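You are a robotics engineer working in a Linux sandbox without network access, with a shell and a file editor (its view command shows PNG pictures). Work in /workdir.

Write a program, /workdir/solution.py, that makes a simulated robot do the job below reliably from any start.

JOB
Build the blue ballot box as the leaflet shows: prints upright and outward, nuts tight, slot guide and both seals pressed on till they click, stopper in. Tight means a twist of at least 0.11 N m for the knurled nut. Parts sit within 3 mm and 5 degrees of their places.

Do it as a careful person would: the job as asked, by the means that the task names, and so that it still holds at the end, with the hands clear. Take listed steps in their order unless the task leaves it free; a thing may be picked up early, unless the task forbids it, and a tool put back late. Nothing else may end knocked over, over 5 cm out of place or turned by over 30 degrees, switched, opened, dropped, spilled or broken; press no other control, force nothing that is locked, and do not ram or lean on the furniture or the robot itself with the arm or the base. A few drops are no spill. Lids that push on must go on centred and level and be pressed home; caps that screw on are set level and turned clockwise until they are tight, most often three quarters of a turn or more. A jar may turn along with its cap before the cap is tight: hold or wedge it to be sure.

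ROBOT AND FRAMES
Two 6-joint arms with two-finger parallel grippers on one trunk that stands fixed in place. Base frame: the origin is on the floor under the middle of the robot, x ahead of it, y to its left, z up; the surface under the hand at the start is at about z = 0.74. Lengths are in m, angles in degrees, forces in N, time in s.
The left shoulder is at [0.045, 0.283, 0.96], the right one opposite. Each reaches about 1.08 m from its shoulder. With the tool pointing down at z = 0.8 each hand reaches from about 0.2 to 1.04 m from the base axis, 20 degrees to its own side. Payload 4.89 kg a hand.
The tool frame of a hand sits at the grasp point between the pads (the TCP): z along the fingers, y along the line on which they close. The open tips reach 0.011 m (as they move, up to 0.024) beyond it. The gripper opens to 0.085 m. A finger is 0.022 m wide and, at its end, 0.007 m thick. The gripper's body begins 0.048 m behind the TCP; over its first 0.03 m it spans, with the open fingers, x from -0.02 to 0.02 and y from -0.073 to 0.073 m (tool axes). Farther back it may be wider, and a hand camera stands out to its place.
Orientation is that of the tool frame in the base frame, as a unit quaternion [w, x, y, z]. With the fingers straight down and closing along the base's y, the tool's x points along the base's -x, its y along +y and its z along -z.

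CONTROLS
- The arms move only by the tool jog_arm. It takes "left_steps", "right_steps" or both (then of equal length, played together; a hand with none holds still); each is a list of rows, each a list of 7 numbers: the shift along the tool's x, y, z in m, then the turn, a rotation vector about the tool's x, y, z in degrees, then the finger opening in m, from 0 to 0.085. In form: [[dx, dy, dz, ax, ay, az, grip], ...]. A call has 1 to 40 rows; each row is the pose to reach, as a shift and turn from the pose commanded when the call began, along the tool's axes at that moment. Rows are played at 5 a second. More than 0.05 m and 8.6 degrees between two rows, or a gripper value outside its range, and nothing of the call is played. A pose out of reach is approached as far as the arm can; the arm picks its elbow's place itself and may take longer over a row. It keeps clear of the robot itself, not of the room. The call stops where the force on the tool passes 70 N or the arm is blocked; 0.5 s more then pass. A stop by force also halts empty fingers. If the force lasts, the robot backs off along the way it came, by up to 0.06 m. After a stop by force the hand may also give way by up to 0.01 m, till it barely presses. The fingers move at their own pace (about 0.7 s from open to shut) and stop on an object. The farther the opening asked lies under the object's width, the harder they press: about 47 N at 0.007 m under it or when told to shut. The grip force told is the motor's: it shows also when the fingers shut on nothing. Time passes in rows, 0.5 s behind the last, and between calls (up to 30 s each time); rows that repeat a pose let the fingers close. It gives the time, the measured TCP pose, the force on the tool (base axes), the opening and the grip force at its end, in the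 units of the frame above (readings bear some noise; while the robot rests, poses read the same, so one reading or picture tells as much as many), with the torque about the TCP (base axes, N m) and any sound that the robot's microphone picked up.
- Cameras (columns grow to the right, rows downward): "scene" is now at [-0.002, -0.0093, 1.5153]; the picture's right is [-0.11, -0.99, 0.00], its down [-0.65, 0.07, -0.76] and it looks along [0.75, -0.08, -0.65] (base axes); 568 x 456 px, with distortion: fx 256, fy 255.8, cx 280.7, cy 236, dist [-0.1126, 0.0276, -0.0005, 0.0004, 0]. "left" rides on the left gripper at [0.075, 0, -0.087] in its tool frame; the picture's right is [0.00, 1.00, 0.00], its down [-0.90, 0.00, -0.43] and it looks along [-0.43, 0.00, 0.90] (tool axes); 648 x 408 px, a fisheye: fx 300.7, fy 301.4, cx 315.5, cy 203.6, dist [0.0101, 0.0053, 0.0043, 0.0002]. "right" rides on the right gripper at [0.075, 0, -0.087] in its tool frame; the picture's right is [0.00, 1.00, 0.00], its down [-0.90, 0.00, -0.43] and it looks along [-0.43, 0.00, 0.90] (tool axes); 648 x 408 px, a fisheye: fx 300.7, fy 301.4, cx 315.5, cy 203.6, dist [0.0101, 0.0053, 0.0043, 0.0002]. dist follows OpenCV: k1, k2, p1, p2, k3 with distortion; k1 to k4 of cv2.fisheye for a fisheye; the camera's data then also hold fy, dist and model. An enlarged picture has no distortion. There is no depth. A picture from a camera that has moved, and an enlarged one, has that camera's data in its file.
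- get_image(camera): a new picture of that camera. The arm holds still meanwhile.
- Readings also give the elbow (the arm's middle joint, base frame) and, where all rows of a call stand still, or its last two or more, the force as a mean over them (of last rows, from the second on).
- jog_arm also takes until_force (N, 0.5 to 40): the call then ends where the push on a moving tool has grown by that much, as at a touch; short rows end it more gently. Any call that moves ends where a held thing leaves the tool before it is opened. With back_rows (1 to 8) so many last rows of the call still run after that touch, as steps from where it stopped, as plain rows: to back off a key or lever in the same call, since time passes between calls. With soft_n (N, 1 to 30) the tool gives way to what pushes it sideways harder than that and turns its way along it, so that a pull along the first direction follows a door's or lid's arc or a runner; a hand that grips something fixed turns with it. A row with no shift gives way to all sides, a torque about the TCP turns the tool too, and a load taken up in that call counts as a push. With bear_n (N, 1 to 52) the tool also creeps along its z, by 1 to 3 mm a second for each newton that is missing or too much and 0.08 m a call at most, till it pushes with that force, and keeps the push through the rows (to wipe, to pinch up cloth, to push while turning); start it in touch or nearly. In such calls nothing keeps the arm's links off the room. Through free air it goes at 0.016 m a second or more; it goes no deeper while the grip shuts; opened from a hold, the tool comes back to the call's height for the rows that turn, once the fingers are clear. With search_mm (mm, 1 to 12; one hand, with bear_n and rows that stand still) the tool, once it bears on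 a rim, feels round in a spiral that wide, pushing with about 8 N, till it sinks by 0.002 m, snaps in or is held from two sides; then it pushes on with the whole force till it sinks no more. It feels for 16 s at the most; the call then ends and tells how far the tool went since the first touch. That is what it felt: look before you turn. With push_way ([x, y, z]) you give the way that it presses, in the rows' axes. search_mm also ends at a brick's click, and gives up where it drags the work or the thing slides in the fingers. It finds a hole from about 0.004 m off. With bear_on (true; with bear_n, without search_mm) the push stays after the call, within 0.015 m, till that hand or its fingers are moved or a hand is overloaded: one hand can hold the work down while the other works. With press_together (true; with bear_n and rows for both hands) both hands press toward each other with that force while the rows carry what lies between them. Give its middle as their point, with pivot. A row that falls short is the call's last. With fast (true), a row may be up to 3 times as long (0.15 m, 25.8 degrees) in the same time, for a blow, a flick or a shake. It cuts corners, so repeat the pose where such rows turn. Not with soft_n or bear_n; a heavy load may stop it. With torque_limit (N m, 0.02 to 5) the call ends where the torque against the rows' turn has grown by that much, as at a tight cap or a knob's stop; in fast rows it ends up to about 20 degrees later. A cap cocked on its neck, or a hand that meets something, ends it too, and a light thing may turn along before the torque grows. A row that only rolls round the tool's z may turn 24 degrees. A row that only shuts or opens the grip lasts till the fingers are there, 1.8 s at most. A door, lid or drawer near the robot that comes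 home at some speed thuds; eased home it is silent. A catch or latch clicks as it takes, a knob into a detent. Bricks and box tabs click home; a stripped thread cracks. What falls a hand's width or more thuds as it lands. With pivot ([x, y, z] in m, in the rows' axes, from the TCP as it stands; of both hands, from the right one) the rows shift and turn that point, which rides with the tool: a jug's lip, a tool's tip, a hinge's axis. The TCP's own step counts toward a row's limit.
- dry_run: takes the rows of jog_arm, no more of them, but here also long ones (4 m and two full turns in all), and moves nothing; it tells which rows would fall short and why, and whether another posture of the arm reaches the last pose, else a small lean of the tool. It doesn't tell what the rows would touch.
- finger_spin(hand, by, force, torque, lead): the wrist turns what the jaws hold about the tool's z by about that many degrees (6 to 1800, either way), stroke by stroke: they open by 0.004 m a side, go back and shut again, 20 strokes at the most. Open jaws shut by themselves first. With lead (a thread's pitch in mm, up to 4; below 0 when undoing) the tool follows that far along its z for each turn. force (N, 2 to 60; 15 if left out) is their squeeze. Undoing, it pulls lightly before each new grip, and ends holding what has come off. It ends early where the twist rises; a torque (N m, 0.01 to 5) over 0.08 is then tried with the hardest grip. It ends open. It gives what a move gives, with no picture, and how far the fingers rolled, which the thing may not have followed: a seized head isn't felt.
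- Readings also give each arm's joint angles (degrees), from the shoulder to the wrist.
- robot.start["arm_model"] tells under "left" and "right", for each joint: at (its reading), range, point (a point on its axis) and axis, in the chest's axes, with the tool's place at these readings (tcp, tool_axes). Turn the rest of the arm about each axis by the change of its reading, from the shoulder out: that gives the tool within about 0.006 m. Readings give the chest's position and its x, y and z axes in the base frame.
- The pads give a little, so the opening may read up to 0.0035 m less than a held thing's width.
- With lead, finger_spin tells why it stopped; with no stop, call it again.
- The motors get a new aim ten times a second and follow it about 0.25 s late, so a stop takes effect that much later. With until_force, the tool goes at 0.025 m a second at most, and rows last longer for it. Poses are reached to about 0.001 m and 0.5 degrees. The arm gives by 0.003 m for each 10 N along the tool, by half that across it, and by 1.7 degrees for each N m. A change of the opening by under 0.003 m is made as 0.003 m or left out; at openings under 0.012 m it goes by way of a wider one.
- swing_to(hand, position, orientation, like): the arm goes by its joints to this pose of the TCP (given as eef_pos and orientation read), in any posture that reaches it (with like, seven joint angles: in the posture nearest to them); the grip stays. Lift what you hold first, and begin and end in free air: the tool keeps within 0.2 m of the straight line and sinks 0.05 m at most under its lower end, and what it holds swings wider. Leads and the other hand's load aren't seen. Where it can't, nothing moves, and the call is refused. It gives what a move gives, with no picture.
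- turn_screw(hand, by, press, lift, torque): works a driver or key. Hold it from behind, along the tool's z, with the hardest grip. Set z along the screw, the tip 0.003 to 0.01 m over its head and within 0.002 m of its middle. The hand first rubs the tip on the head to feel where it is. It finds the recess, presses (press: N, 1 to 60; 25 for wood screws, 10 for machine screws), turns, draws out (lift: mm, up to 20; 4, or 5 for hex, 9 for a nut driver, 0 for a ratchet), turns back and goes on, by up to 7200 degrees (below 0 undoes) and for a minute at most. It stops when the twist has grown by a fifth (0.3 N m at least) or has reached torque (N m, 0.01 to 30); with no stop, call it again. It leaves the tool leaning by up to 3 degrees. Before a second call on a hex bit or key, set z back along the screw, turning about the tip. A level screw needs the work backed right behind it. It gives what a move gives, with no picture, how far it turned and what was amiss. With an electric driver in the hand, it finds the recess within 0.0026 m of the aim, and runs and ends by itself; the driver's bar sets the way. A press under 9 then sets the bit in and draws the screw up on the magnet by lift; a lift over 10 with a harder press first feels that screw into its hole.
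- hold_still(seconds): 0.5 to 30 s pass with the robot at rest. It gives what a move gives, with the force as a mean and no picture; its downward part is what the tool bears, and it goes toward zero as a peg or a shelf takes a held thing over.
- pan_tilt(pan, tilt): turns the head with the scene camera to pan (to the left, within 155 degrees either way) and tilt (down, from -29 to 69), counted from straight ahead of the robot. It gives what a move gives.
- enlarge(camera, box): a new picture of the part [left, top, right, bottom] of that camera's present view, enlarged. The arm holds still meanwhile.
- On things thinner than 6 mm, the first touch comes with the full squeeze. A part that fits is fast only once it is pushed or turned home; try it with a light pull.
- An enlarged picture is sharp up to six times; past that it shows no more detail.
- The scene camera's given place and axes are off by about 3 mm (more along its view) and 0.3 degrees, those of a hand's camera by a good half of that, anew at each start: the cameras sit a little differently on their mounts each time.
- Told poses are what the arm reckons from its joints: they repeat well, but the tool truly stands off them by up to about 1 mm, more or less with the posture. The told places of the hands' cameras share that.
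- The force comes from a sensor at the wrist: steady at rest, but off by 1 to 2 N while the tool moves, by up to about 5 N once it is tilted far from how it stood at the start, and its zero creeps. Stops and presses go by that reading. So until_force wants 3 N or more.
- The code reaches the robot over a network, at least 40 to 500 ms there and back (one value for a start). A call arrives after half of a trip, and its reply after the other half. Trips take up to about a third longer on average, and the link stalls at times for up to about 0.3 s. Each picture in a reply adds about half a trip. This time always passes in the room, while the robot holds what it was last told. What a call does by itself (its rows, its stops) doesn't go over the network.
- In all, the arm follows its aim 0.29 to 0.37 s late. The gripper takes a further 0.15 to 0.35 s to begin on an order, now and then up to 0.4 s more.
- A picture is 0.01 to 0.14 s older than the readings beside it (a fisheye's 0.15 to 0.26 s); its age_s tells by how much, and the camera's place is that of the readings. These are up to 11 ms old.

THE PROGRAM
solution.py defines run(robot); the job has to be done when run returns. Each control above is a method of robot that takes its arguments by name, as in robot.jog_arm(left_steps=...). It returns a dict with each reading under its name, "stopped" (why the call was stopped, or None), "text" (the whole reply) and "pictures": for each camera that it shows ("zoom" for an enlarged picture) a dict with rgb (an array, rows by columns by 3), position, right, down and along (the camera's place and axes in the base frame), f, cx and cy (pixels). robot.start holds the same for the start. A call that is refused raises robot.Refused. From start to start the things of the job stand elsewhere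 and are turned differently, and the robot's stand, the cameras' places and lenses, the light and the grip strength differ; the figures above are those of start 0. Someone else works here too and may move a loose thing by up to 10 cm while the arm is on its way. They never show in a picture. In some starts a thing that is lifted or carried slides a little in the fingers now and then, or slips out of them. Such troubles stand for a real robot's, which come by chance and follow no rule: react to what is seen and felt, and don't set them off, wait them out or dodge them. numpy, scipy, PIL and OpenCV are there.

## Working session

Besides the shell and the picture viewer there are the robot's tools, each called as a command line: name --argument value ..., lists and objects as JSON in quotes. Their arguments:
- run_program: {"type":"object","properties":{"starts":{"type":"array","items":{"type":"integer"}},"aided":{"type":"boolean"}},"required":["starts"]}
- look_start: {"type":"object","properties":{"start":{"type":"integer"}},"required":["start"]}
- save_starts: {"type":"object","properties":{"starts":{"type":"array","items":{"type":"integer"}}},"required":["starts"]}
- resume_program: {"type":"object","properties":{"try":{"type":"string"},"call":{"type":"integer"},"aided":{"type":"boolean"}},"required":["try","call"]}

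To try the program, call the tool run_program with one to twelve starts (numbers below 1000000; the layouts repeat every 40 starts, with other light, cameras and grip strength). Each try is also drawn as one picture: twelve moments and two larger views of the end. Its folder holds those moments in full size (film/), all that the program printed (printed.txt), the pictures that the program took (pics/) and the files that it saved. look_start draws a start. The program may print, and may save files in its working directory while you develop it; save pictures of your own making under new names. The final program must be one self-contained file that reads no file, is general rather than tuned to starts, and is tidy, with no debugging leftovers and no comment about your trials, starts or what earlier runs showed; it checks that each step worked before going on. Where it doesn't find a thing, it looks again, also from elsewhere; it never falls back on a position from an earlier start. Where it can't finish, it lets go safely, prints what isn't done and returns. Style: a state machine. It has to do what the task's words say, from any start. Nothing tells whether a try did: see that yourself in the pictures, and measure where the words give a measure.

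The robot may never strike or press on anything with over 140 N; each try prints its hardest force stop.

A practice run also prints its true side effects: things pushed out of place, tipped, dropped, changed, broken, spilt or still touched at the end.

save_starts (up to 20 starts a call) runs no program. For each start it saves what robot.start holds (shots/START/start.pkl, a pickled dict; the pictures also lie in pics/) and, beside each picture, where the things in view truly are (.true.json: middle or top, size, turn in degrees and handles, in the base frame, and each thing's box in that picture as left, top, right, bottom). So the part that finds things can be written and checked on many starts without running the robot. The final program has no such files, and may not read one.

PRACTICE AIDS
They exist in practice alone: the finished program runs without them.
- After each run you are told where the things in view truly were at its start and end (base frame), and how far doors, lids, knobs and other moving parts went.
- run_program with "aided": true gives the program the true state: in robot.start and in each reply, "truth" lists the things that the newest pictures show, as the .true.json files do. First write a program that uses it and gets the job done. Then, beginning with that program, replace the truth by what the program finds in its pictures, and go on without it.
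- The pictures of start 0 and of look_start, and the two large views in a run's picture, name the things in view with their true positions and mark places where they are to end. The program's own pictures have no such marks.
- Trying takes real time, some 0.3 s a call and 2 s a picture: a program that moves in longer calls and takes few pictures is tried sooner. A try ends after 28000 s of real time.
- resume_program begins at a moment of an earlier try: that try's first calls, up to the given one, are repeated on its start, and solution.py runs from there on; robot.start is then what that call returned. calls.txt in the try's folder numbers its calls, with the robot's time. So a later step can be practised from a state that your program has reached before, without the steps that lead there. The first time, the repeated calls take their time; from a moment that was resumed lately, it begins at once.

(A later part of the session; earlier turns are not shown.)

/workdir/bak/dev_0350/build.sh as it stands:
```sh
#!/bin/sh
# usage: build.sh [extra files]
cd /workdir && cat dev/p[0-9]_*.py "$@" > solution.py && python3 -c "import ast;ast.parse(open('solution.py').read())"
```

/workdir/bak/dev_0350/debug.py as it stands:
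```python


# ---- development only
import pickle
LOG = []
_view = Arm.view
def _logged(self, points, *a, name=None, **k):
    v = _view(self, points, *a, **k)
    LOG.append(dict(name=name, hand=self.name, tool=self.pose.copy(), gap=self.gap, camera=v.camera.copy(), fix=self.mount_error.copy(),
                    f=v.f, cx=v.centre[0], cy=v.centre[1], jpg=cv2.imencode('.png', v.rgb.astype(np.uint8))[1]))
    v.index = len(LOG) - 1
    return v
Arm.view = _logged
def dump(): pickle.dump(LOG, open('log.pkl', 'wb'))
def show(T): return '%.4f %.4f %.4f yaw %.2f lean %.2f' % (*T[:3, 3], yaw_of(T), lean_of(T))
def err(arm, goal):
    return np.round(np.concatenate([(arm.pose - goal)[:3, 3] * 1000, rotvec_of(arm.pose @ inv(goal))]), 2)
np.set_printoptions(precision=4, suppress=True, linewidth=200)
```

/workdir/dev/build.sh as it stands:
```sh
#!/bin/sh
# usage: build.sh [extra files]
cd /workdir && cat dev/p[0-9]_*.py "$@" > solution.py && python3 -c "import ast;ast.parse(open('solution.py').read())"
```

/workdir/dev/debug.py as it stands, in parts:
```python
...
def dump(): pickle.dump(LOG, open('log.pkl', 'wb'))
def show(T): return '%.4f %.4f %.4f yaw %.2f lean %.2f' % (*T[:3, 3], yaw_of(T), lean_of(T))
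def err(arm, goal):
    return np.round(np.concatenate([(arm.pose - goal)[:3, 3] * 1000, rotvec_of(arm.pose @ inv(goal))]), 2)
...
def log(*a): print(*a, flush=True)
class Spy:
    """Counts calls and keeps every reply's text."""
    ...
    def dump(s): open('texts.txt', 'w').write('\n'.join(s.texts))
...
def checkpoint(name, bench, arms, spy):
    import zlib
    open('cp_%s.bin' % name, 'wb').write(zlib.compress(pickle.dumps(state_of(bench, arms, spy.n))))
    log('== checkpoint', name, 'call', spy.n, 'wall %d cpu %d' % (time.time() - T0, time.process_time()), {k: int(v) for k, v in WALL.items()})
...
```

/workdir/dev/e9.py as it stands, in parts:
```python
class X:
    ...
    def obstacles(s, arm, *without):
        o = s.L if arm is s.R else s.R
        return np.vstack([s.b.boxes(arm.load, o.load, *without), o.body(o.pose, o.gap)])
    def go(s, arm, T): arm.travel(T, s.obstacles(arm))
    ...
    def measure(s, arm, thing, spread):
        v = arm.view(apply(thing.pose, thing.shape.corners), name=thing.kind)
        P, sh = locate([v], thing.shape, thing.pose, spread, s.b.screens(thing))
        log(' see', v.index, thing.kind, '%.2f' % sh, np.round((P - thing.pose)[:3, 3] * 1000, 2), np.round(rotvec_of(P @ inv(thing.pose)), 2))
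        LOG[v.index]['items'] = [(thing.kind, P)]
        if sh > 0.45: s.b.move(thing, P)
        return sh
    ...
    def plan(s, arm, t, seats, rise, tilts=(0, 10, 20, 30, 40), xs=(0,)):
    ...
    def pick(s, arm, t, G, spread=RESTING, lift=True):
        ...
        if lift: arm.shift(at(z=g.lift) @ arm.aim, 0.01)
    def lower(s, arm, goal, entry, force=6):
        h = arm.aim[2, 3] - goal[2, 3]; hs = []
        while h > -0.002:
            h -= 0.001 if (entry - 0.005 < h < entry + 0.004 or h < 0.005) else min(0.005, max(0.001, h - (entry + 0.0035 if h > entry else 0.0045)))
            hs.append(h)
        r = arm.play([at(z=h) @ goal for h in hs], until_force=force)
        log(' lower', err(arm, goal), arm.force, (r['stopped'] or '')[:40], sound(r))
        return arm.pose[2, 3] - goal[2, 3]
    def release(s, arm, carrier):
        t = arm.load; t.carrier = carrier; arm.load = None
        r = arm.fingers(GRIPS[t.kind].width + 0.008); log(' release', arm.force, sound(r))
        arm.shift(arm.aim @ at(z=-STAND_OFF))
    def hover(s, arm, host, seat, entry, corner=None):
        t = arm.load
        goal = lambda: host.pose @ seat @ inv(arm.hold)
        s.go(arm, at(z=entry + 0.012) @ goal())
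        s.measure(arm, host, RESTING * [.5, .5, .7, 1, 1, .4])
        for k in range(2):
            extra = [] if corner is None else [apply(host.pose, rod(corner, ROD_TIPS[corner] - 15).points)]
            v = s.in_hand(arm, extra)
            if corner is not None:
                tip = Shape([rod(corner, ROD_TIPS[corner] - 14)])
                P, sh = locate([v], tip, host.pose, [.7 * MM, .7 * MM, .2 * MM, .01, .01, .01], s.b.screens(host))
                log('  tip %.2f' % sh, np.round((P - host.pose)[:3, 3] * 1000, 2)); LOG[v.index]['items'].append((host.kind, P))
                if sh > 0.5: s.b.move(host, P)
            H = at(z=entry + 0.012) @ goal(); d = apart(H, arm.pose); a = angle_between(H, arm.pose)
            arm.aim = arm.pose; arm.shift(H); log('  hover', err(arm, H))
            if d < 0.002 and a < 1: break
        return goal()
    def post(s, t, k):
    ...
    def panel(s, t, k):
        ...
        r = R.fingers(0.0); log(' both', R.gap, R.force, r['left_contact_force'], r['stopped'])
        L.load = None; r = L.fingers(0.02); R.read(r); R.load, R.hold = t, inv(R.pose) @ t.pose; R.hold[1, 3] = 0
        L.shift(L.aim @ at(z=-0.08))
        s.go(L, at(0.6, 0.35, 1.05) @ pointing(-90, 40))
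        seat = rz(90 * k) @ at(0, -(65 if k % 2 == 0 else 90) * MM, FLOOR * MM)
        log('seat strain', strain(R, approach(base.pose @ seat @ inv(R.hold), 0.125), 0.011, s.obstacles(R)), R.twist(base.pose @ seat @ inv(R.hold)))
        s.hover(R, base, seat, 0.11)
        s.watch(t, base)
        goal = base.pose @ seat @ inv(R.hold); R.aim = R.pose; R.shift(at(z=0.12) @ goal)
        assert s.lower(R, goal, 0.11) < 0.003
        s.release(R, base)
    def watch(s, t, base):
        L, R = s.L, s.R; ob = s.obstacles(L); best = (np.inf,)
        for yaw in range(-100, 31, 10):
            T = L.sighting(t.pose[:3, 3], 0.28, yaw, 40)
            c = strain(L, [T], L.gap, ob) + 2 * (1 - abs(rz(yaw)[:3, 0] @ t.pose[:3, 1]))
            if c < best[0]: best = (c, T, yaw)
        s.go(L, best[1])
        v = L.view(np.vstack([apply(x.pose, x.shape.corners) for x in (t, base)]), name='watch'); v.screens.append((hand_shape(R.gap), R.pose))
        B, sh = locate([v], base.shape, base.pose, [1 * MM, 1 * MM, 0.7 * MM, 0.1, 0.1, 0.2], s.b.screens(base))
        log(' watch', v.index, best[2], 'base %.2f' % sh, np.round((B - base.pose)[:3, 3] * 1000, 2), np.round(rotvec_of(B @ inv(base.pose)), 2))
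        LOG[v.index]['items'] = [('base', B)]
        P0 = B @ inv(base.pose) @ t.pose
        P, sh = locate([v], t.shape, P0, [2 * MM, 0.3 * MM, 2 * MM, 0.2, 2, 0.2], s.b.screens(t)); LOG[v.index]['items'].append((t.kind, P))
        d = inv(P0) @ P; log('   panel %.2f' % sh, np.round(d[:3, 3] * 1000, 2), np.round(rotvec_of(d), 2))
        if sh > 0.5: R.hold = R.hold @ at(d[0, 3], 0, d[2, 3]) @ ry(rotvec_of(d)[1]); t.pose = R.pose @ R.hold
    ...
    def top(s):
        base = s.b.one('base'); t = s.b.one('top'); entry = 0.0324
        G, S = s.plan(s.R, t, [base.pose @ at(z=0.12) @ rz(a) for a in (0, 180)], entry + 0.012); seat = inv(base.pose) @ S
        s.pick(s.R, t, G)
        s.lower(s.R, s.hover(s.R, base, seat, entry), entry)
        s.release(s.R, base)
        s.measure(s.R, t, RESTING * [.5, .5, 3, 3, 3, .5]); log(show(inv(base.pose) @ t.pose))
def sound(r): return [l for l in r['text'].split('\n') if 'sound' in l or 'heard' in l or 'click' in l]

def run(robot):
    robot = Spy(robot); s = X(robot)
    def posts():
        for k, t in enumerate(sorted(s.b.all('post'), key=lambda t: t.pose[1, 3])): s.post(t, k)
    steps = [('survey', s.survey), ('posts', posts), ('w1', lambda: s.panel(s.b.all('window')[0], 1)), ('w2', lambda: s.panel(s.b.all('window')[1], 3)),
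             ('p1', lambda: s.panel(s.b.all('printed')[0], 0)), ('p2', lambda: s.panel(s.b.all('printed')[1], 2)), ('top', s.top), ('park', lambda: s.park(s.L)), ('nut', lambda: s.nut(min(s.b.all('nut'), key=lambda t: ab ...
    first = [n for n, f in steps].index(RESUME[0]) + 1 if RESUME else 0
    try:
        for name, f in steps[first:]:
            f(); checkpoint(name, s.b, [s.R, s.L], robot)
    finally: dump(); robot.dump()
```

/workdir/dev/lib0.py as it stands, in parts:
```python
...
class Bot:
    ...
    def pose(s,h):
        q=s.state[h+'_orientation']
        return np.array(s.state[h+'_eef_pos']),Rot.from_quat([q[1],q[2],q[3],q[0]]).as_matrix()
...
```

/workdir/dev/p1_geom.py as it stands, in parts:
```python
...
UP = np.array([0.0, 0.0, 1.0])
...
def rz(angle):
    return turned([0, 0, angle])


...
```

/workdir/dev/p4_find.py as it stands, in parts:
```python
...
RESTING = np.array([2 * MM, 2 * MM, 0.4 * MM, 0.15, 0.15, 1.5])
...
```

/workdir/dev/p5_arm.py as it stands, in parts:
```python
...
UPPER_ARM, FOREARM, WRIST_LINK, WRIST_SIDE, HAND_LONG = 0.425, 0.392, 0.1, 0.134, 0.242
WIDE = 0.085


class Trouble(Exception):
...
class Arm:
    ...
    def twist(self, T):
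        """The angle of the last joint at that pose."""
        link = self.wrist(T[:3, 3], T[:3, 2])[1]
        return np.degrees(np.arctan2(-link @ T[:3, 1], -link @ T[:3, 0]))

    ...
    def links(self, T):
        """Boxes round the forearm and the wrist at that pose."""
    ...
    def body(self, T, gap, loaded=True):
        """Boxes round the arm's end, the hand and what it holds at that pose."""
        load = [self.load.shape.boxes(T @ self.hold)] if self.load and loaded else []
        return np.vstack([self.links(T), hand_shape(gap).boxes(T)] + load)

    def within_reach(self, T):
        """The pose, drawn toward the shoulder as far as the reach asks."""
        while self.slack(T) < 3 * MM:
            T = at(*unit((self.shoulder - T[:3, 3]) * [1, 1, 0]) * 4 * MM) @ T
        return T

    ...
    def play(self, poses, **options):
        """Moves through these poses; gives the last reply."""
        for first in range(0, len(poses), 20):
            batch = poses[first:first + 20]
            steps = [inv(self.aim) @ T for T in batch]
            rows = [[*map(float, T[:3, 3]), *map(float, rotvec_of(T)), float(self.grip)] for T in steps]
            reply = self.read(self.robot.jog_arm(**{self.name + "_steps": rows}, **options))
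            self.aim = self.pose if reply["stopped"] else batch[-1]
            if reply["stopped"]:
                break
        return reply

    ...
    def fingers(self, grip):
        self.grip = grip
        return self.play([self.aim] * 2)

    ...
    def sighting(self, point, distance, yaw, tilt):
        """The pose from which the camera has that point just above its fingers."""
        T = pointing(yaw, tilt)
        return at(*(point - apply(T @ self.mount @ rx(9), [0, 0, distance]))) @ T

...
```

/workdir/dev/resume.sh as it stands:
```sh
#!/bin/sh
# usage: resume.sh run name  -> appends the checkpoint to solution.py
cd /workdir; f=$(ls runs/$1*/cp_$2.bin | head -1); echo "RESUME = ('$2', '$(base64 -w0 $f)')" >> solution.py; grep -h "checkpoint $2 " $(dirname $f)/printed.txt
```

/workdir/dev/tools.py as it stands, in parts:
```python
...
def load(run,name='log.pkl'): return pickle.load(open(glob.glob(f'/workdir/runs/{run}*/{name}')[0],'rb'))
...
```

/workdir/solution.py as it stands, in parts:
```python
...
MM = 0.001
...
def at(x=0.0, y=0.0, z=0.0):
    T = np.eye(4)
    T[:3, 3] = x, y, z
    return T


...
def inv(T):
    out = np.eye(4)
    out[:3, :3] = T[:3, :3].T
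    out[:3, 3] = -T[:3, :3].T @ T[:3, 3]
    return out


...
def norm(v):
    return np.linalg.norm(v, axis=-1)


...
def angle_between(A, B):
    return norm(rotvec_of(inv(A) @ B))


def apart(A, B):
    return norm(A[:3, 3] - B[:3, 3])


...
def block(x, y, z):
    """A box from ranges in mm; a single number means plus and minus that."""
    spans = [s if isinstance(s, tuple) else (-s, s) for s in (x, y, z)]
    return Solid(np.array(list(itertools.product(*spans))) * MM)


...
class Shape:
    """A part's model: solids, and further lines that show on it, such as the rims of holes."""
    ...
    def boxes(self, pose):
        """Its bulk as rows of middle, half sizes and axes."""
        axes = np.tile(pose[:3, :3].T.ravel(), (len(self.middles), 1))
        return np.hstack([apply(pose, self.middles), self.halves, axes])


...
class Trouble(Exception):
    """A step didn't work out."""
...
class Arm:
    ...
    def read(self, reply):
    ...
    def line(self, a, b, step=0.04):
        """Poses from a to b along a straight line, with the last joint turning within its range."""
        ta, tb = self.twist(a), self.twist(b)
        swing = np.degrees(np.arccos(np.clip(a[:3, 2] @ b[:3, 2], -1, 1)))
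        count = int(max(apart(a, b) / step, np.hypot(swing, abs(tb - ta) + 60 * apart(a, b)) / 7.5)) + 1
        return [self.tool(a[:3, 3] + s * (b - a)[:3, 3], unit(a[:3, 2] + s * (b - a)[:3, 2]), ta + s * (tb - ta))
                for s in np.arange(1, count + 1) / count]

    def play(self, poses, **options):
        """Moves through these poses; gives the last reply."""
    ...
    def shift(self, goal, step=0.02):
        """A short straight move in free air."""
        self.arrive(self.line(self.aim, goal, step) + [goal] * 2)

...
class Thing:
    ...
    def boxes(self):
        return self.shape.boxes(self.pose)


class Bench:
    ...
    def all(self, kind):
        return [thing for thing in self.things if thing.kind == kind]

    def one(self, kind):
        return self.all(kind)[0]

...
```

resume_program --try "014_start36" --call 169

```text
start 36: the program ran to its end; ended at 487 s after 37 calls; force stops 0; side effects: bu panel2 is still touched; picture: runs/015_start36/film.png
truly, at the start (base frame, m): ballot box base middle [0.781, -0.109, 0.816], turned -90.0 degrees; corner post middle [0.74, 0.27, 0.805], turned -85.0 degrees; corner post middle [0.744, 0.215, 0.805], turned -85.0 degrees; corner post middle [0.748, 0.159, 0.805], turned -85.0 degrees; corner post middle [0.753, 0.103, 0.805], turned -85.0 degrees; window panel middle [0.836, 0.137, 0.803], turned -87.0 degrees; window panel middle [0.872, 0.138, 0.803], turned -87.0 degrees; printed panel middle [0.908, 0.14, 0.803], turned -87.0 degrees; printed panel middle [0.944, 0.142, 0.803], turned -87.0 degrees; ballot box top plate middle [0.887, -0.356, 0.76], turned -87.0 degrees; slot stopper middle [0.702, -0.618, 0.749], turned 97.0 degrees; slot guide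 middle [0.731, -0.386, 0.749], turned -94.0 degrees; knurled nut middle [0.65, -0.573, 0.747], turned 95.0 degrees; red seal middle [0.852, -0.541, 0.748], turned -75.0 degrees; knurled nut middle [0.909, -0.174, 0.747], turned 165.0 degrees; red seal middle [0.664, -0.506, 0.748], turned -19.0 degrees
truly, at the end (base frame, m): ballot box base middle [0.781, -0.109, 0.816], turned -89.0 degrees; corner post middle [0.846, -0.018, 0.805], turned -2.0 degrees; corner post middle [0.847, -0.198, 0.805], turned -1.0 degrees; corner post middle [0.717, -0.2, 0.805], turned -90.0 degrees; corner post middle [0.716, -0.019, 0.805], turned -90.0 degrees; window panel middle [0.78, -0.018, 0.805], turned -180.0 degrees; window panel middle [0.782, -0.199, 0.805], turned 1.0 degrees; printed panel middle [0.844, -0.108, 0.916], turned 91.0 degrees; printed panel middle [0.944, 0.142, 0.803], turned -87.0 degrees; ballot box top plate middle [0.887, -0.356, 0.76], turned -87.0 degrees; slot stopper middle [0.702, -0.618, 0.749], turned 97.0 degrees; slot guide middle [0.731, -0.386, 0.749], turned -94.0 degrees; knurled nut middle [0.909, -0.174, 0.747], turned 165.0 degrees; knurled nut middle [0.673, -0.285, 0.747], turned 24.0 degrees; knurled nut middle [0.667, -0.199, 0.747], turned -55.0 degrees; panel rack middle [0.89, 0.139, 0.755], turned -87.0 degrees
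0 -1 [-0.3  -1.    2.2   0.24  0.08 -0.16] [ 0.   -0.9  -6.4   0.24  0.08 -0.16] [-0.3 -0.4 -0.9] False
0 -2 [ 0.   -1.3   2.8   0.65  0.17 -0.16] [ 0.3  -0.7  -6.5   0.57  0.25 -0.16] [-0.3 -0.3 -0.2] False
0 -3 [ 0.3  -0.8   2.4   0.57  0.09 -0.16] [ 0.   -0.4  -0.7   0.49  0.17 -0.16] [-0.3  0.6  0.8] True
0 -4 [ 0.6  -0.4   3.1   0.08  0.24 -0.16] [ 0.1   0.2  -0.2  -0.57  0.08 -0.  ] [0.2 0.5 0.4] True
0 -5 [ 0.1  -0.4   2.7   0.57 -0.08 -0.16] [ 0.1   0.2   0.7   0.41 -0.08 -0.16] [0.1 0.9 1. ] True
0 0 [ 0.   -0.8   3.3  -0.   -0.    0.32] [-0.3  -1.   -6.5  -0.    0.16  0.16] [-0.1 -0.2  0.7] False
1 -1.5 [ 0.   -0.8   3.2  -0.   -0.    0.32] [-0.5  -0.3  -0.2  -0.57 -0.09  0.48] [-0.2  0.9  0.2] True
2 -1.5 [ 0.8  -0.3   3.5   0.65  0.17 -0.08] [ 0.5  -0.2   1.2   0.32  0.   -0.08] [0.3 0.6 1.6] True
-1 -1.5 [-0.1  -0.5   2.2   0.49  0.   -0.08] [ 0.5  -0.6  -6.4   0.49  0.   -0.08] [ 0.4  0.3 -0.9] False
-2 -1.5 [ 0.4  -0.4   2.8   0.49  0.   -0.08] [ 0.    0.1  -6.    0.49  0.   -0.08] [ 0.2 -0.2 -0.3] False
-3 -1.5 [ 0.4   0.1   2.4   0.49  0.   -0.08] [ 0.3  -0.8  -0.4   0.49  0.   -0.08] [ 0.3 -0.6  0.7] True
```

```bash
cd /workdir; python3 - <<'E'
s=open('/workdir/dev/e9.py').read()
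a=s.index("    def lower(s"); b=s.index("    def release(s")
s=s[:a]+'''    def settle(s, arm, target):
        """target: pose of the held part"""
        aim = target @ inv(arm.hold); es = []
        for k in range(4):
            arm.play(arm.line(arm.aim, aim, 0.004) + [aim])
            e = (target - arm.load.pose)[:3, 3]; es.append(np.round(e * 1000, 1))
            if norm(e[:2]) < 0.35 * MM: break
            aim = at(*e[:2] * 0.8) @ aim
        log('  settle', *es)
        return at(z=e[2]) @ arm.aim
    def lower(s, arm, goal, entry, force=6):
        seat = goal @ arm.hold
        for dx, dy in [(0, 0), (1.2, 0), (-1.2, 0), (0, 1.3), (0, -1.3), (1.2, 1.3), (-1.2, -1.3), (1.2, -1.3), (-1.2, 1.3)]:
            tg = seat @ at(dx * MM, dy * MM, entry + 0.003)
            aim = s.settle(arm, tg)
            r = arm.play([at(z=-h * MM) @ aim for h in np.arange(0.8, 8.1, 0.8)], until_force=4)
            log('  probe', dx, dy, np.round((arm.load.pose - tg)[:3, 3] * 1000, 1), arm.force, bool(r['stopped']), sound(r))
            if not r['stopped']: break
            if arm.load.kind in ('nut', 'seal', 'guide'): return 0
            arm.play([at(z=0.004) @ arm.aim] * 2)
        else: raise Trouble('no entry')
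        aim = arm.aim; left = arm.load.pose[2, 3] - seat[2, 3]
        hs = list(np.arange(0.005, left - 0.003, 0.005)) + list(np.arange(max(0.001, left - 0.003), left + 0.0031, 0.001))
        r = arm.play([at(z=-h) @ aim for h in hs], until_force=force)
        log(' lower', np.round((arm.load.pose - seat)[:3, 3] * 1000, 1), arm.force, bool(r['stopped']), sound(r))
        return arm.load.pose[2, 3] - seat[2, 3]
'''+s[b:]
s=s.replace("""        goal = base.pose @ seat @ inv(R.hold); R.aim = R.pose; R.shift(at(z=0.12) @ goal)
""","""        goal = base.pose @ seat @ inv(R.hold)
""")
s=s.replace("""            H = at(z=entry + 0.012) @ goal(); d = apart(H, arm.pose); a = angle_between(H, arm.pose)
            arm.aim = arm.pose; arm.shift(H); log('  hover', err(arm, H))
            if d < 0.002 and a < 1: break
""","""            H = at(z=entry + 0.012) @ goal(); d = apart(H, arm.pose); a = angle_between(H, arm.pose)
            if d < 0.003 and a < 1.5: break
            arm.shift(H); log('  hover', err(arm, H))
""")
s=s.replace("""    first = [n""","""    if HACK:
        R, L = s.R, s.L; R.read(robot.start); L.read(robot.start); R.aim = R.pose; L.aim = L.pose; R.grip = 0; L.grip = 0.02; robot.n = 169
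        t = s.b.all('printed')[0]; base = s.b.one('base'); seat = base.pose @ at(0, -0.065, 0.01); t.carrier = None
        R.load = t; t.pose = at(0.0003, 0.0004, 0.1093) @ seat; R.hold = inv(R.pose) @ t.pose; R.shift(at(z=0.01) @ R.aim)
        steps[4] = ('p1', lambda: (s.lower(R, seat @ inv(R.hold), 0.11), s.release(R, base)))
    first = [n""")
s+="HACK = False\n"
open('/workdir/dev/e9.py','w').write(s)
E
dev/build.sh dev/debug.py dev/e9.py; dev/resume.sh 014 w2; echo "HACK = True" >> solution.py
```

```text
== checkpoint w2 call 142 wall 171 cpu 3 {'jog_arm': 82, 'enlarge': 6}
```

resume_program --try "014_start36" --call 169

```text
start 36: the program crashed; ended at 426 s after 7 calls; force stops 0; side effects: none; picture: runs/016_start36/film.png
truly, at the start (base frame, m): ballot box base middle [0.781, -0.109, 0.816], turned -90.0 degrees; corner post middle [0.74, 0.27, 0.805], turned -85.0 degrees; corner post middle [0.744, 0.215, 0.805], turned -85.0 degrees; corner post middle [0.748, 0.159, 0.805], turned -85.0 degrees; corner post middle [0.753, 0.103, 0.805], turned -85.0 degrees; window panel middle [0.836, 0.137, 0.803], turned -87.0 degrees; window panel middle [0.872, 0.138, 0.803], turned -87.0 degrees; printed panel middle [0.908, 0.14, 0.803], turned -87.0 degrees; printed panel middle [0.944, 0.142, 0.803], turned -87.0 degrees; ballot box top plate middle [0.887, -0.356, 0.76], turned -87.0 degrees; slot stopper middle [0.702, -0.618, 0.749], turned 97.0 degrees; slot guide middle [0.731, -0.386, 0.749], turned -94.0 degrees; knurled nut middle [0.65, -0.573, 0.747], turned 95.0 degrees; red seal middle [0.852, -0.541, 0.748], turned -75.0 degrees; knurled nut middle [0.909, -0.174, 0.747], turned 165.0 degrees; red seal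 middle [0.664, -0.506, 0.748], turned -19.0 degrees
truly, at the end (base frame, m): ballot box base middle [0.781, -0.109, 0.816], turned -89.0 degrees; corner post middle [0.846, -0.018, 0.805], turned 0.0 degrees; corner post middle [0.848, -0.198, 0.805], turned 0.0 degrees; corner post middle [0.717, -0.2, 0.805], turned -90.0 degrees; corner post middle [0.716, -0.019, 0.805], turned -90.0 degrees; window panel middle [0.78, -0.018, 0.805], turned -180.0 degrees; window panel middle [0.783, -0.2, 0.805], turned 1.0 degrees; printed panel middle [0.847, -0.108, 0.805], turned 91.0 degrees; printed panel middle [0.944, 0.142, 0.803], turned -87.0 degrees; ballot box top plate middle [0.887, -0.356, 0.76], turned -87.0 degrees; slot stopper middle [0.702, -0.618, 0.749], turned 97.0 degrees; slot guide middle [0.731, -0.386, 0.749], turned -94.0 degrees; knurled nut middle [0.65, -0.573, 0.747], turned 95.0 degrees; red seal middle [0.852, -0.541, 0.748], turned -75.0 degrees; knurled nut middle [0.909, -0.174, 0.747], turned 165.0 degrees; knurled nut middle [0.673, -0.285, 0.747], turned 24.0 degrees
  settle [-0.3 -0.   0.1]
  probe 0 0 [-0.1  0.1 -8.1] [0.6 0.2 0. ] False []
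 lower [-0.2  0.4 59.2] [0.4 0.1 0.1] False []
 release [0.01 0.02 0.22] []
Traceback (most recent call last):
  File "solution.py", line 1125, in run
    f(); checkpoint(name, s.b, [s.R, s.L], robot)
    ~^^
  File "solution.py", line 1121, in <lambda>
    steps[4] = ('p1', lambda: (s.lower(R, seat @ inv(R.hold), 0.11), s.release(R, base)))
                                                                     ~~~~~~~~~^^^^^^^^^
  File "solution.py", line 1025, in release
    arm.shift(arm.aim @ at(z=-STAND_OFF))
    ~~~~~~~~~^^^^^^^^^^^^^^^^^^^^^^^^^^^^
  File "solution.py", line 736, in shift
    self.arrive(self.line(self.aim, goal, step) + [goal] * 2)
    ~~~~~~~~~~~^^^^^^^^^^^^^^^^^^^^^^^^^^^^^^^^^^^^^^^^^^^^^^
  File "solution.py", line 741, in arrive
    raise Trouble(f"the {self.name} hand was held up on its way")
<run_path>.Trouble: the right hand was held up on its way
```

```bash
cd /workdir; grep -vE "^left|chest|head pan|elbow|allow" runs/016_start36/texts.txt | tail -48 | cut -c1-300
```

```text
right_wrist_torque: [-0.01, 0.1, 0.0]
right_finger_gap: 0.0026
right_grasp_force: 36.9
right_joint angles: [14.3, 56.0, 0.0, 32.4, 88.8, 89.7, 103.4]

173 jog_arm {'until_force': 6}
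clock: 420.4
right_eef_pos: [0.8462, -0.0805, 0.9215]
right_orientation: [-0.001, 0.702, 0.712, 0.004]
right_contact_force: [0.1, 0.0, -0.2]
right_wrist_torque: [0.01, 0.02, 0.01]
right_finger_gap: 0.0026
right_grasp_force: 36.6
right_joint angles: [14.3, 56.3, 0.0, 38.5, 95.2, 89.7, 103.4]
right hand out of reach, approached as far as the arm can: row 10 (row 10: the arm would meet the other arm; short by 0.004 m and 0.0 degrees)

174 jog_arm {'until_force': 6}
clock: 421.9
right_eef_pos: [0.8462, -0.0805, 0.9215]
right_orientation: [-0.001, 0.702, 0.712, 0.004]
right_contact_force: [0.4, 0.1, 0.1]
right_wrist_torque: [-0.01, 0.06, 0.0]
right_finger_gap: 0.0026
right_grasp_force: 36.4
right_joint angles: [14.3, 56.3, 0.0, 38.5, 95.2, 89.7, 103.4]
right hand out of reach, approached as far as the arm can: row 3 (row 3: the arm would meet the other arm; short by 0.004 m and 0.0 degrees)

175 jog_arm {}
clock: 423.6
right_eef_pos: [0.8462, -0.0805, 0.9215]
right_orientation: [-0.001, 0.702, 0.712, 0.004]
right_contact_force: [0.1, 0.1, 0.6]
right_mean force: [0.01, 0.02, 0.22]
right_wrist_torque: [-0.02, 0.01, 0.0]
right_finger_gap: 0.0109
right_grasp_force: 0.2
right_joint angles: [14.3, 56.3, 0.0, 38.5, 95.2, 89.7, 103.4]

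176 jog_arm {}
clock: 425.8
right_eef_pos: [0.8462, -0.0815, 0.9912]
right_orientation: [-0.001, 0.702, 0.712, 0.004]
right_contact_force: [0.3, 0.3, 0.3]
right_mean force: [0.07, 0.05, 0.18]
right_wrist_torque: [-0.06, 0.01, 0.0]
right_finger_gap: 0.0109
right_grasp_force: 0.1
right_joint angles: [14.2, 56.3, 0.0, 28.4, 85.0, 89.7, 103.4]
```

```bash
cd /workdir; python3 - <<'E'
s=open('/workdir/dev/p5_arm.py').read()
s=s.replace('''            self.aim = self.pose if reply["stopped"] else batch[-1]
            if reply["stopped"]:
''','''            if "hand out of reach" in reply["text"]:
                self.aim = self.pose
                raise Trouble(f"the {self.name} hand can't get there")
            self.aim = self.pose if reply["stopped"] else batch[-1]
            if reply["stopped"]:
''')
s=s.replace('''    def within_reach(self, T):''','''    def space(self, T):
        """Boxes that the other arm has to keep out of while this one is at that pose."""
        wrist = np.vstack([self.links(T), WRIST.boxes(T)])
        wrist[:, 3:6] += 0.035
        return np.vstack([wrist, self.body(T, self.gap)])

    def within_reach(self, T):''')
s=s.replace('WIDE = 0.085\n','WIDE = 0.085\nWRIST = Shape([block(38, 38, (-290, -190))])\n')
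open('/workdir/dev/p5_arm.py','w').write(s)
s=open('/workdir/dev/e9.py').read()
s=s.replace("o.body(o.pose, o.gap)])","o.space(o.pose)])")
s=s.replace("ob = s.obstacles(L); best","ob = np.vstack([s.obstacles(L), R.space(at(z=-0.12) @ R.pose)]); best")
s=s.replace("T = L.sighting(t.pose[:3, 3], 0.28, yaw, 40)","T = L.sighting(t.pose[:3, 3], 0.33, yaw, 45)")
s=s.replace("R.shift(at(z=0.01) @ R.aim)\n","R.shift(at(z=0.01) @ R.aim); L.shift(at(-0.1, 0.15, 0.03) @ L.aim)\n")
open('/workdir/dev/e9.py','w').write(s)
E
dev/build.sh dev/debug.py dev/e9.py; dev/resume.sh 014 w2; echo "HACK = True" >> solution.py
```

```text
== checkpoint w2 call 142 wall 171 cpu 3 {'jog_arm': 82, 'enlarge': 6}
```

resume_program --try "014_start36" --call 169

```text
start 36: the program ran to its end; ended at 578 s after 72 calls; force stops 0; side effects: bu nut2 is still touched; picture: runs/017_start36/film.png
truly, at the start (base frame, m): ballot box base middle [0.781, -0.109, 0.816], turned -90.0 degrees; corner post middle [0.74, 0.27, 0.805], turned -85.0 degrees; corner post middle [0.744, 0.215, 0.805], turned -85.0 degrees; corner post middle [0.748, 0.159, 0.805], turned -85.0 degrees; corner post middle [0.753, 0.103, 0.805], turned -85.0 degrees; window panel middle [0.836, 0.137, 0.803], turned -87.0 degrees; window panel middle [0.872, 0.138, 0.803], turned -87.0 degrees; printed panel middle [0.908, 0.14, 0.803], turned -87.0 degrees; printed panel middle [0.944, 0.142, 0.803], turned -87.0 degrees; ballot box top plate middle [0.887, -0.356, 0.76], turned -87.0 degrees; slot stopper middle [0.702, -0.618, 0.749], turned 97.0 degrees; slot guide middle [0.731, -0.386, 0.749], turned -94.0 degrees; knurled nut middle [0.65, -0.573, 0.747], turned 95.0 degrees; red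 seal middle [0.852, -0.541, 0.748], turned -75.0 degrees; knurled nut middle [0.909, -0.174, 0.747], turned 165.0 degrees; red seal middle [0.664, -0.506, 0.748], turned -19.0 degrees
truly, at the end (base frame, m): ballot box base middle [0.781, -0.108, 0.816], turned -89.0 degrees; corner post middle [0.846, -0.018, 0.805], turned 0.0 degrees; corner post middle [0.847, -0.198, 0.805], turned 0.0 degrees; corner post middle [0.717, -0.2, 0.805], turned -89.0 degrees; corner post middle [0.715, -0.019, 0.805], turned -90.0 degrees; window panel middle [0.78, -0.018, 0.805], turned -180.0 degrees; window panel middle [0.783, -0.199, 0.805], turned 1.0 degrees; printed panel middle [0.847, -0.108, 0.805], turned 91.0 degrees; printed panel middle [0.716, -0.109, 0.805], turned -90.0 degrees; ballot box top plate middle [0.781, -0.108, 0.88], turned 91.0 degrees; slot guide middle [0.731, -0.386, 0.749], turned -94.0 degrees; red seal middle [0.852, -0.541, 0.748], turned -75.0 degrees; knurled nut middle [0.909, -0.174, 0.747], turned 165.0 degrees; knurled nut middle [0.715, -0.019, 0.876], turned 26.0 degrees; knurled nut middle [0.667, -0.199, 0.747], turned -55.0 degrees; peg board middle [0.746, 0.186, 0.756], turned -85.0 degrees
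  settle [-0.1 -0.   0.4]
  probe 0 0 [ 0.2 -0.3 -7.5] [ 0.4  0.4 -0.5] False []
 lower [ 0.1 -0.1  0.4] [0.2 0.2 0.7] True []
 release [ 0.33  0.53 -0.12] []
== checkpoint p1 call 177 wall 41 cpu 0 {'jog_arm': 36}
left strain 0.2438668397194047 0.047149968843853585 -93.6693701606664
 see 0 printed 0.94 [-0.16  0.37 -0.12] [-0.07  0.03 -0.08]
 grip [-0.34  0.53 -0.41  0.04 -0.06  0.08] 0.0026 [0.81 0.01 1.44] None
 face 1 0.89 [ 0.18 -0.65  0.35] [-0.01  0.06 -0.07]
room 0.05
 edge 2 0.88 [-0.29  0.58 -0.15] [-0.11  0.09  0.07]
 both 0.0026 [-0.09 -0.14  0.34] [0.6, -0.2, 0.8] None
seat strain 0.19512240037764583 78.04896015105834
 see 3 base 0.92 [-0.43 -0.38 -0.06] [-0.14  0.03 -0.01]
 held 4 printed 0.96 [-0.   -0.23 -0.  ] [-0.25  0.   -0.05] gap 0.0026
 watch 5 -30 base 0.78 [-0.26 -0.28 -0.24] [ 0.04 -0.02 -0.04]
   panel 0.80 [ 0.17 -0.02  0.32] [-0.08  0.03  0.16]
  settle [-0.3 -1.1 -0.2] [ 0.3  0.1 -0.2]
  probe 0 0 [-0.2 -0.1 -8.3] [-0.1  0.3 -0.2] False []
 lower [0.2 0.5 0.9] [-0.1  0.1  1.3] True []
 release [-0.06  0.01  0.59] []
== checkpoint p2 call 207 wall 131 cpu 3 {'jog_arm': 117, 'enlarge': 6}
plan top 0.4 ((0, 0, 0),)
 see 6 top 0.92 [0.39 0.53 0.06] [ 0.04 -0.04  0.  ]
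 grip [ 0.09  0.26  0.68 -0.21  0.19  0.14] 0.0089 [0.52 0.08 0.53] None
 see 7 base 0.00 [0. 0. 0.] [0. 0. 0.]
 held 8 top 0.91 [0.1  0.09 0.05] [-0.23 -0.15 -0.23] gap 0.0089
  settle [0.9 0.1 0.1] [-0.2  0.2  0.7]
  probe 0 0 [-0.5  0.5 -7.8] [-0.3  0.  -1.1] False []
 lower [0.4 0.6 0.1] [-0.5 -0.5  3.8] False []
 release [-0.05  0.13  0.1 ] []
 see 9 top 0.91 [-0.12  0.05  0.09] [-0.03  0.15 -0.08]
0.0007 -0.0003 0.1201 yaw 0.23 lean 0.13
== checkpoint top call 225 wall 178 cpu 6 {'jog_arm': 158, 'enlarge': 10}
== checkpoint park call 226 wall 181 cpu 6 {'jog_arm': 161, 'enlarge': 10}
plan nut 1.99 ((15, 0, 0),)
 see 10 nut 0.81 [ 0.45 -0.32 -0.3 ] [ 0.    0.02 -0.  ]
 grip [-0.33 -0.    0.8  -0.36  0.05  0.06] 0.0195 [0.19 0.28 0.7 ] None
 see 11 base 0.68 [ 0.21 -0.28 -0.01] [ 0.03 -0.04 -0.02]
 held 12 nut 0.80 [ 0.21 -0.13 -0.44] [-0.05  0.19  0.  ] gap 0.0195
  settle [ 0.8 -0.6 -0.1] [0.2 0.4 0.2] [0.3 0.3 0.2] [ 0.3 -0.7  0.1]
  probe 0 0 [-0.1  0.7 -8. ] [ 0.  -0.3  0.2] False []
 lower [-0.2  0.4  5. ] [ 0.2 -0.6  1.1] True []
== checkpoint nut call 241 wall 215 cpu 8 {'jog_arm': 189, 'enlarge': 13}
```

```bash
cd /workdir; cat > dev/e11.py <<'E'
def brief(r): return [l for l in r['text'].split('\n') if not l.startswith(('left', 'chest', 'head', 'right_elbow', 'right_ori', 'right_grasp'))]
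def run(robot):
    robot = Spy(robot); s = X(robot); R = s.R; t = R.load; base = s.b.one('base')
    try:
        R.load = None; t.carrier = base; T0 = R.aim
        for k in range(3):
            r = robot.finger_spin(hand='right', by=360, lead=1.0, torque=0.16, force=15); R.read(r); R.aim = R.pose; R.grip = R.gap
            log(brief(r), err(R, T0))
            s.measure(R, t, [0.3 * MM, 0.3 * MM, 1.5 * MM, 0.2, 0.2, 0.01]); log(show(inv(base.pose) @ t.pose))
    finally: dump(); robot.dump()
E
dev/build.sh dev/debug.py dev/e9.py dev/e11.py; dev/resume.sh 017 nut
```

```text
== checkpoint nut call 241 wall 215 cpu 8 {'jog_arm': 189, 'enlarge': 13}
```

resume_program --try "017_start36" --call 241

```text
start 36: the program ran to its end; ended at 670 s after 6 calls; force stops 0; side effects: none; picture: runs/018_start36/film.png
truly, at the start (base frame, m): ballot box base middle [0.781, -0.109, 0.816], turned -90.0 degrees; corner post middle [0.74, 0.27, 0.805], turned -85.0 degrees; corner post middle [0.744, 0.215, 0.805], turned -85.0 degrees; corner post middle [0.748, 0.159, 0.805], turned -85.0 degrees; corner post middle [0.753, 0.103, 0.805], turned -85.0 degrees; window panel middle [0.836, 0.137, 0.803], turned -87.0 degrees; window panel middle [0.872, 0.138, 0.803], turned -87.0 degrees; printed panel middle [0.908, 0.14, 0.803], turned -87.0 degrees; printed panel middle [0.944, 0.142, 0.803], turned -87.0 degrees; ballot box top plate middle [0.887, -0.356, 0.76], turned -87.0 degrees; slot stopper middle [0.702, -0.618, 0.749], turned 97.0 degrees; slot guide middle [0.731, -0.386, 0.749], turned -94.0 degrees; knurled nut middle [0.65, -0.573, 0.747], turned 95.0 degrees; red seal middle [0.852, -0.541, 0.748], turned -75.0 degrees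; knurled nut middle [0.909, -0.174, 0.747], turned 165.0 degrees; red seal middle [0.664, -0.506, 0.748], turned -19.0 degrees
truly, at the end (base frame, m): ballot box base middle [0.781, -0.108, 0.816], turned -89.0 degrees; corner post middle [0.846, -0.018, 0.805], turned 0.0 degrees; corner post middle [0.847, -0.198, 0.805], turned 0.0 degrees; corner post middle [0.717, -0.2, 0.805], turned -89.0 degrees; corner post middle [0.715, -0.019, 0.805], turned -90.0 degrees; window panel middle [0.78, -0.018, 0.805], turned -180.0 degrees; window panel middle [0.783, -0.199, 0.805], turned 1.0 degrees; printed panel middle [0.847, -0.108, 0.805], turned 91.0 degrees; printed panel middle [0.716, -0.109, 0.805], turned -90.0 degrees; ballot box top plate middle [0.781, -0.108, 0.88], turned 91.0 degrees; slot guide middle [0.731, -0.386, 0.749], turned -94.0 degrees; red seal middle [0.852, -0.541, 0.748], turned -75.0 degrees; knurled nut middle [0.909, -0.174, 0.747], turned 165.0 degrees; knurled nut middle [0.715, -0.019, 0.873], turned 39.0 degrees; knurled nut middle [0.667, -0.199, 0.747], turned -55.0 degrees; peg board middle [0.746, 0.186, 0.756], turned -85.0 degrees
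['clock: 607.2', 'right_eef_pos: [0.7154, -0.0187, 0.8961]', 'right_contact_force: [0.7, 0.1, 0.0]', 'right_mean force: [0.77, 0.09, 0.13]', 'right_wrist_torque: [-0.02, 0.09, 0.0]', 'right_finger_gap: 0.0297', 'right_joint angles: [21.7, 42.8, 0.0, 67.0, 109.8, 90.8, 5.8]', 'fingers rolled: 360.0', 'strokes: 4'] [ 0.1   0.1  -1.2  -0.18 -0.37 -0.11]
 see 0 nut 0.83 [ 0.29  0.22 -0.55] [-0.    0.05 -0.  ]
0.0906 0.0649 0.1285 yaw -89.65 lean 0.42
['clock: 637.8', 'right_eef_pos: [0.7152, -0.0187, 0.8956]', 'right_contact_force: [0.1, -0.2, -0.3]', 'right_mean force: [0.05, -0.47, -0.37]', 'right_wrist_torque: [0.02, 0.01, 0.01]', 'right_finger_gap: 0.0284', 'right_joint angles: [21.8, 42.9, 0.0, 67.1, 109.9, 91.2, 5.8]', 'fingers rolled: 360.0', 'strokes: 4'] [-0.1   0.1  -1.7  -0.5  -0.53  0.  ]
 see 1 nut 0.78 [-0.15  0.05 -0.94] [ 0.05 -0.07 -0.  ]
0.0907 0.0651 0.1275 yaw -89.65 lean 0.35
['clock: 669.0', 'right_eef_pos: [0.7145, -0.0184, 0.8948]', 'right_contact_force: [0.4, -0.1, 0.4]', 'right_mean force: [0.63, 0.01, 0.33]', 'right_wrist_torque: [0.01, 0.03, 0.01]', 'right_finger_gap: 0.0287', 'right_joint angles: [22.1, 42.8, 0.0, 67.4, 110.4, 92.0, 6.1]', 'fingers rolled: 360.0', 'strokes: 4'] [-0.8   0.4  -2.5  -1.23 -1.1   0.12]
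 see 2 nut 0.82 [ 0.17 -0.02 -0.82] [ 0.09  0.02 -0.  ]
0.0907 0.0649 0.1267 yaw -89.65 lean 0.36
```

```bash
cd /workdir; cat > dev/e11.py <<'E'
def brief(r): return [l for l in r['text'].split('\n') if not l.startswith(('left', 'chest', 'head', 'right_elbow', 'right_ori', 'right_eef', 'right_joint', 'right joints'))]
def run(robot):
    robot = Spy(robot); s = X(robot); R = s.R; t = R.load; base = s.b.one('base')
    try:
        R.load = None; t.carrier = base; H = R.hold; R.grip = 0.027
        def tool(twist): return R.tool(t.pose[:3, 3] + [0, 0, -inv(H)[2, 3] * -1], -UP, twist)
        def roll(by, dz=0.0, **k):
            n = int(np.ceil(abs(by) / 23.5)); A = R.aim
            return R.play([A] + [A @ at(z=dz * j / n) @ rz(by * j / n) for j in range(1, n + 1)], **k)
        log(R.twist(R.aim), R.twist(R.aim @ rz(10)))
        sign = np.sign(R.twist(R.aim @ rz(10)) - R.twist(R.aim))
        R.fingers(0.027); R.aim = tool(R.twist(R.aim)); r = roll(-160 - sign * R.twist(R.aim))
        for k in range(9):
            R.grip = 0.018; r = roll(320, 0.0007, torque_limit=0.2); log(k, brief(r), R.twist(R.pose), np.round((R.pose - R.aim)[:3, 3] * 1000, 1))
            stop = r['stopped']; R.grip = 0.027; r = roll(-160 - sign * R.twist(R.aim))
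            s.measure(R, t, [0.3 * MM, 0.3 * MM, 1.0 * MM, 0.2, 0.2, 0.01]); log(show(inv(base.pose) @ t.pose))
            if stop and (inv(base.pose) @ t.pose)[2, 3] < 0.1248: break
        roll(120)
        r = robot.finger_spin(hand='right', by=360, lead=0.8, torque=0.16, force=15); R.read(r); R.aim = R.pose; R.grip = R.gap; log(brief(r))
        checkpoint('tight', s.b, [s.R, s.L], robot)
    finally: dump(); robot.dump()
E
dev/build.sh dev/debug.py dev/e9.py dev/e11.py; dev/resume.sh 017 nut
```

```text
== checkpoint nut call 241 wall 215 cpu 8 {'jog_arm': 189, 'enlarge': 13}
```

resume_program --try "017_start36" --call 241

```text
start 36: the program ran to its end; ended at 672 s after 28 calls; force stops 0; side effects: none; picture: runs/019_start36/film.png
truly, at the start (base frame, m): ballot box base middle [0.781, -0.109, 0.816], turned -90.0 degrees; corner post middle [0.74, 0.27, 0.805], turned -85.0 degrees; corner post middle [0.744, 0.215, 0.805], turned -85.0 degrees; corner post middle [0.748, 0.159, 0.805], turned -85.0 degrees; corner post middle [0.753, 0.103, 0.805], turned -85.0 degrees; window panel middle [0.836, 0.137, 0.803], turned -87.0 degrees; window panel middle [0.872, 0.138, 0.803], turned -87.0 degrees; printed panel middle [0.908, 0.14, 0.803], turned -87.0 degrees; printed panel middle [0.944, 0.142, 0.803], turned -87.0 degrees; ballot box top plate middle [0.887, -0.356, 0.76], turned -87.0 degrees; slot stopper middle [0.702, -0.618, 0.749], turned 97.0 degrees; slot guide middle [0.731, -0.386, 0.749], turned -94.0 degrees; knurled nut middle [0.65, -0.573, 0.747], turned 95.0 degrees; red seal middle [0.852, -0.541, 0.748], turned -75.0 degrees; knurled nut middle [0.909, -0.174, 0.747], turned 165.0 degrees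; red seal middle [0.664, -0.506, 0.748], turned -19.0 degrees
truly, at the end (base frame, m): ballot box base middle [0.781, -0.109, 0.816], turned -89.0 degrees; corner post middle [0.846, -0.018, 0.805], turned 0.0 degrees; corner post middle [0.717, -0.2, 0.805], turned -89.0 degrees; corner post middle [0.715, -0.019, 0.805], turned -90.0 degrees; window panel middle [0.78, -0.018, 0.805], turned -180.0 degrees; printed panel middle [0.847, -0.108, 0.805], turned 91.0 degrees; printed panel middle [0.716, -0.109, 0.805], turned -90.0 degrees; ballot box top plate middle [0.781, -0.108, 0.88], turned 91.0 degrees; slot stopper middle [0.702, -0.618, 0.749], turned 97.0 degrees; slot guide middle [0.731, -0.386, 0.749], turned -94.0 degrees; red seal middle [0.852, -0.541, 0.748], turned -75.0 degrees; red seal middle [0.664, -0.506, 0.748], turned -19.0 degrees; knurled nut middle [0.715, -0.019, 0.871], turned -8.0 degrees; knurled nut middle [0.667, -0.199, 0.747], turned -55.0 degrees; peg board middle [0.746, 0.186, 0.756], turned -85.0 degrees; panel rack middle [0.89, 0.139, 0.755], turned -87.0 degrees
'right_grasp_force: 20.3'] -160.17296289211046 [ 0.   0.3 -0. ]
 see 1 nut 0.83 [-0.03 -0.2  -0.71] [ 0.07 -0.09  0.  ]
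0.0905 0.0655 0.1278 yaw -89.65 lean 0.04
2 ['clock: 605.7', 'right_contact_force: [0.5, 0.2, 0.5]', 'right_wrist_torque: [0.01, 0.15, 0.04]', 'right_finger_gap: 0.0195', 'right_grasp_force: 19.4'] -160.00500003913635 [-0.1  0.4  0.2]
 see 2 nut 0.82 [-0.04  0.3  -0.65] [-0.01 -0.06  0.  ]
0.0908 0.0656 0.1271 yaw -89.65 lean 0.06
3 ['clock: 615.5', 'right_contact_force: [0.7, 0.3, 0.4]', 'right_wrist_torque: [0.0, 0.06, 0.01]', 'right_finger_gap: 0.0188', 'right_grasp_force: 1.4', 'stopped in row 15 (right hand): the held thing left the tool; the commanded pose is now the measured one'] -160.2598415497226 [0. 0. 0.]
 see 3 nut 0.85 [-0.12 -0.23 -0.77] [ 0.06 -0.07  0.  ]
0.0905 0.0657 0.1263 yaw -89.65 lean 0.15
4 ['clock: 625.2', 'right_contact_force: [0.3, -0.5, -0.1]', 'right_wrist_torque: [0.03, -0.02, 0.02]', 'right_finger_gap: 0.0185', 'right_grasp_force: 2.4'] -160.25692385356479 [0.1 0.  0.1]
 see 4 nut 0.83 [ 0.45 -0.06 -0.82] [0.01 0.04 0.  ]
0.0905 0.0652 0.1255 yaw -89.65 lean 0.13
5 ['clock: 634.9', 'right_contact_force: [0.1, -0.6, 0.2]', 'right_wrist_torque: [0.09, 0.07, 0.03]', 'right_finger_gap: 0.0191', 'right_grasp_force: 1.9'] -160.30080439945155 [0.1 0.1 0.1]
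 see 5 nut 0.86 [-0.25  0.22 -0.64] [-0.   -0.04  0.  ]
0.0907 0.0655 0.1249 yaw -89.65 lean 0.16
6 ['clock: 644.9', 'right_contact_force: [1.2, -0.8, 0.7]', 'right_wrist_torque: [0.12, 0.23, 0.03]', 'right_finger_gap: 0.0195', 'right_grasp_force: 19.9'] -160.14902498201175 [-0.   0.   0.2]
 see 6 nut 0.85 [-0.05  0.03 -0.68] [ 0.   -0.01  0.  ]
0.0907 0.0655 0.1242 yaw -89.65 lean 0.16
7 ['clock: 653.1', 'right_contact_force: [-0.4, 0.6, 1.1]', 'right_wrist_torque: [-0.09, -0.05, -0.17]', 'right_finger_gap: 0.0191', 'right_grasp_force: 21.0', 'stopped in row 6 (right hand): the torque grew by the amount asked; the commanded pose is now the measured one'] 91.64182120913586 [0. 0. 0.]
 see 7 nut 0.84 [-0.09 -0.18 -0.05] [ 0.04 -0.    0.  ]
0.0906 0.0656 0.1242 yaw -89.65 lean 0.19
['clock: 671.5', 'right_contact_force: [0.6, 0.3, 0.2]', 'right_mean force: [0.58, 0.33, -0.17]', 'right_wrist_torque: [-0.04, 0.06, 0.0]', 'right_finger_gap: 0.0284', 'right_grasp_force: 0.2', 'fingers rolled: 0.0', 'strokes: 2', 'stopped: the twist at the wrist rose to the torque asked for']
== checkpoint tight call 269 wall 229 cpu 5 {'jog_arm': 184, 'enlarge': 6, 'finger_spin': 27}
```

```bash
cd /workdir; cat > dev/e12.py <<'E'
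def brief(r): return [l for l in r['text'].split('\n') if not l.startswith(('left', 'chest', 'head', 'right', 'clock'))]
def press(s, seat, most=45):
    R = s.R; aim = R.aim
    for k in range(1, 40):
        r = R.play([at(z=-k * 0.0012) @ aim] * 2)
        log('   ', k, '%.1f' % ((R.load.pose - seat)[2, 3] * 1000), R.force, '%.4f' % R.gap, brief(r))
        if R.force[2] > most or r['stopped']: break
    R.play([at(z=0.0005) @ R.pose] * 3); log('  eased', '%.1f' % ((R.load.pose - seat)[2, 3] * 1000), R.force)
def run(robot):
    robot = Spy(robot); s = X(robot); R = s.R; base = s.b.one('base'); top = s.b.one('top')
    try:
        R.shift(at(z=0.06) @ R.aim)
        t = min(s.b.all('seal'), key=lambda t: t.pose[0, 3]); seat = at(0.09, 0.065, 0.138); entry = 0.0144
        G, S = s.plan(R, t, [base.pose @ seat @ rz(a) for a in range(0, 360, 30)], entry + 0.012, tilts=(0,)); seat = inv(base.pose) @ S
        s.pick(R, t, G, RESTING * [1, 1, 1, 1, 1, 0.01])
        s.hover(R, base, seat, entry); R.aim = s.settle(R, base.pose @ seat @ at(z=entry + 0.002)); press(s, base.pose @ seat)
        s.release(R, base); s.measure(R, t, [0.5 * MM, 0.5 * MM, 2 * MM, 1, 1, 0.01]); log(show(inv(base.pose) @ t.pose))
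        checkpoint('seal', s.b, [s.R, s.L], robot)
        t = s.b.one('guide'); seat = at(0, -0.032, -0.003); entry = 0.007
        G, S = s.plan(R, t, [top.pose @ seat @ rz(a) for a in (0, 180)], entry + 0.012); seat = inv(top.pose) @ S
        s.pick(R, t, G)
        s.hover(R, top, seat, entry); R.aim = s.settle(R, top.pose @ seat @ at(z=entry + 0.002)); press(s, top.pose @ seat)
        s.release(R, top); s.measure(R, t, [0.5 * MM, 0.5 * MM, 2 * MM, 1, 1, 1]); log(show(inv(top.pose) @ t.pose))
        checkpoint('guide', s.b, [s.R, s.L], robot)
    finally: dump(); robot.dump()
E
dev/build.sh dev/debug.py dev/e9.py dev/e12.py; dev/resume.sh 019 tight
```

```text
== checkpoint tight call 269 wall 229 cpu 5 {'jog_arm': 184, 'enlarge': 6, 'finger_spin': 27}
```

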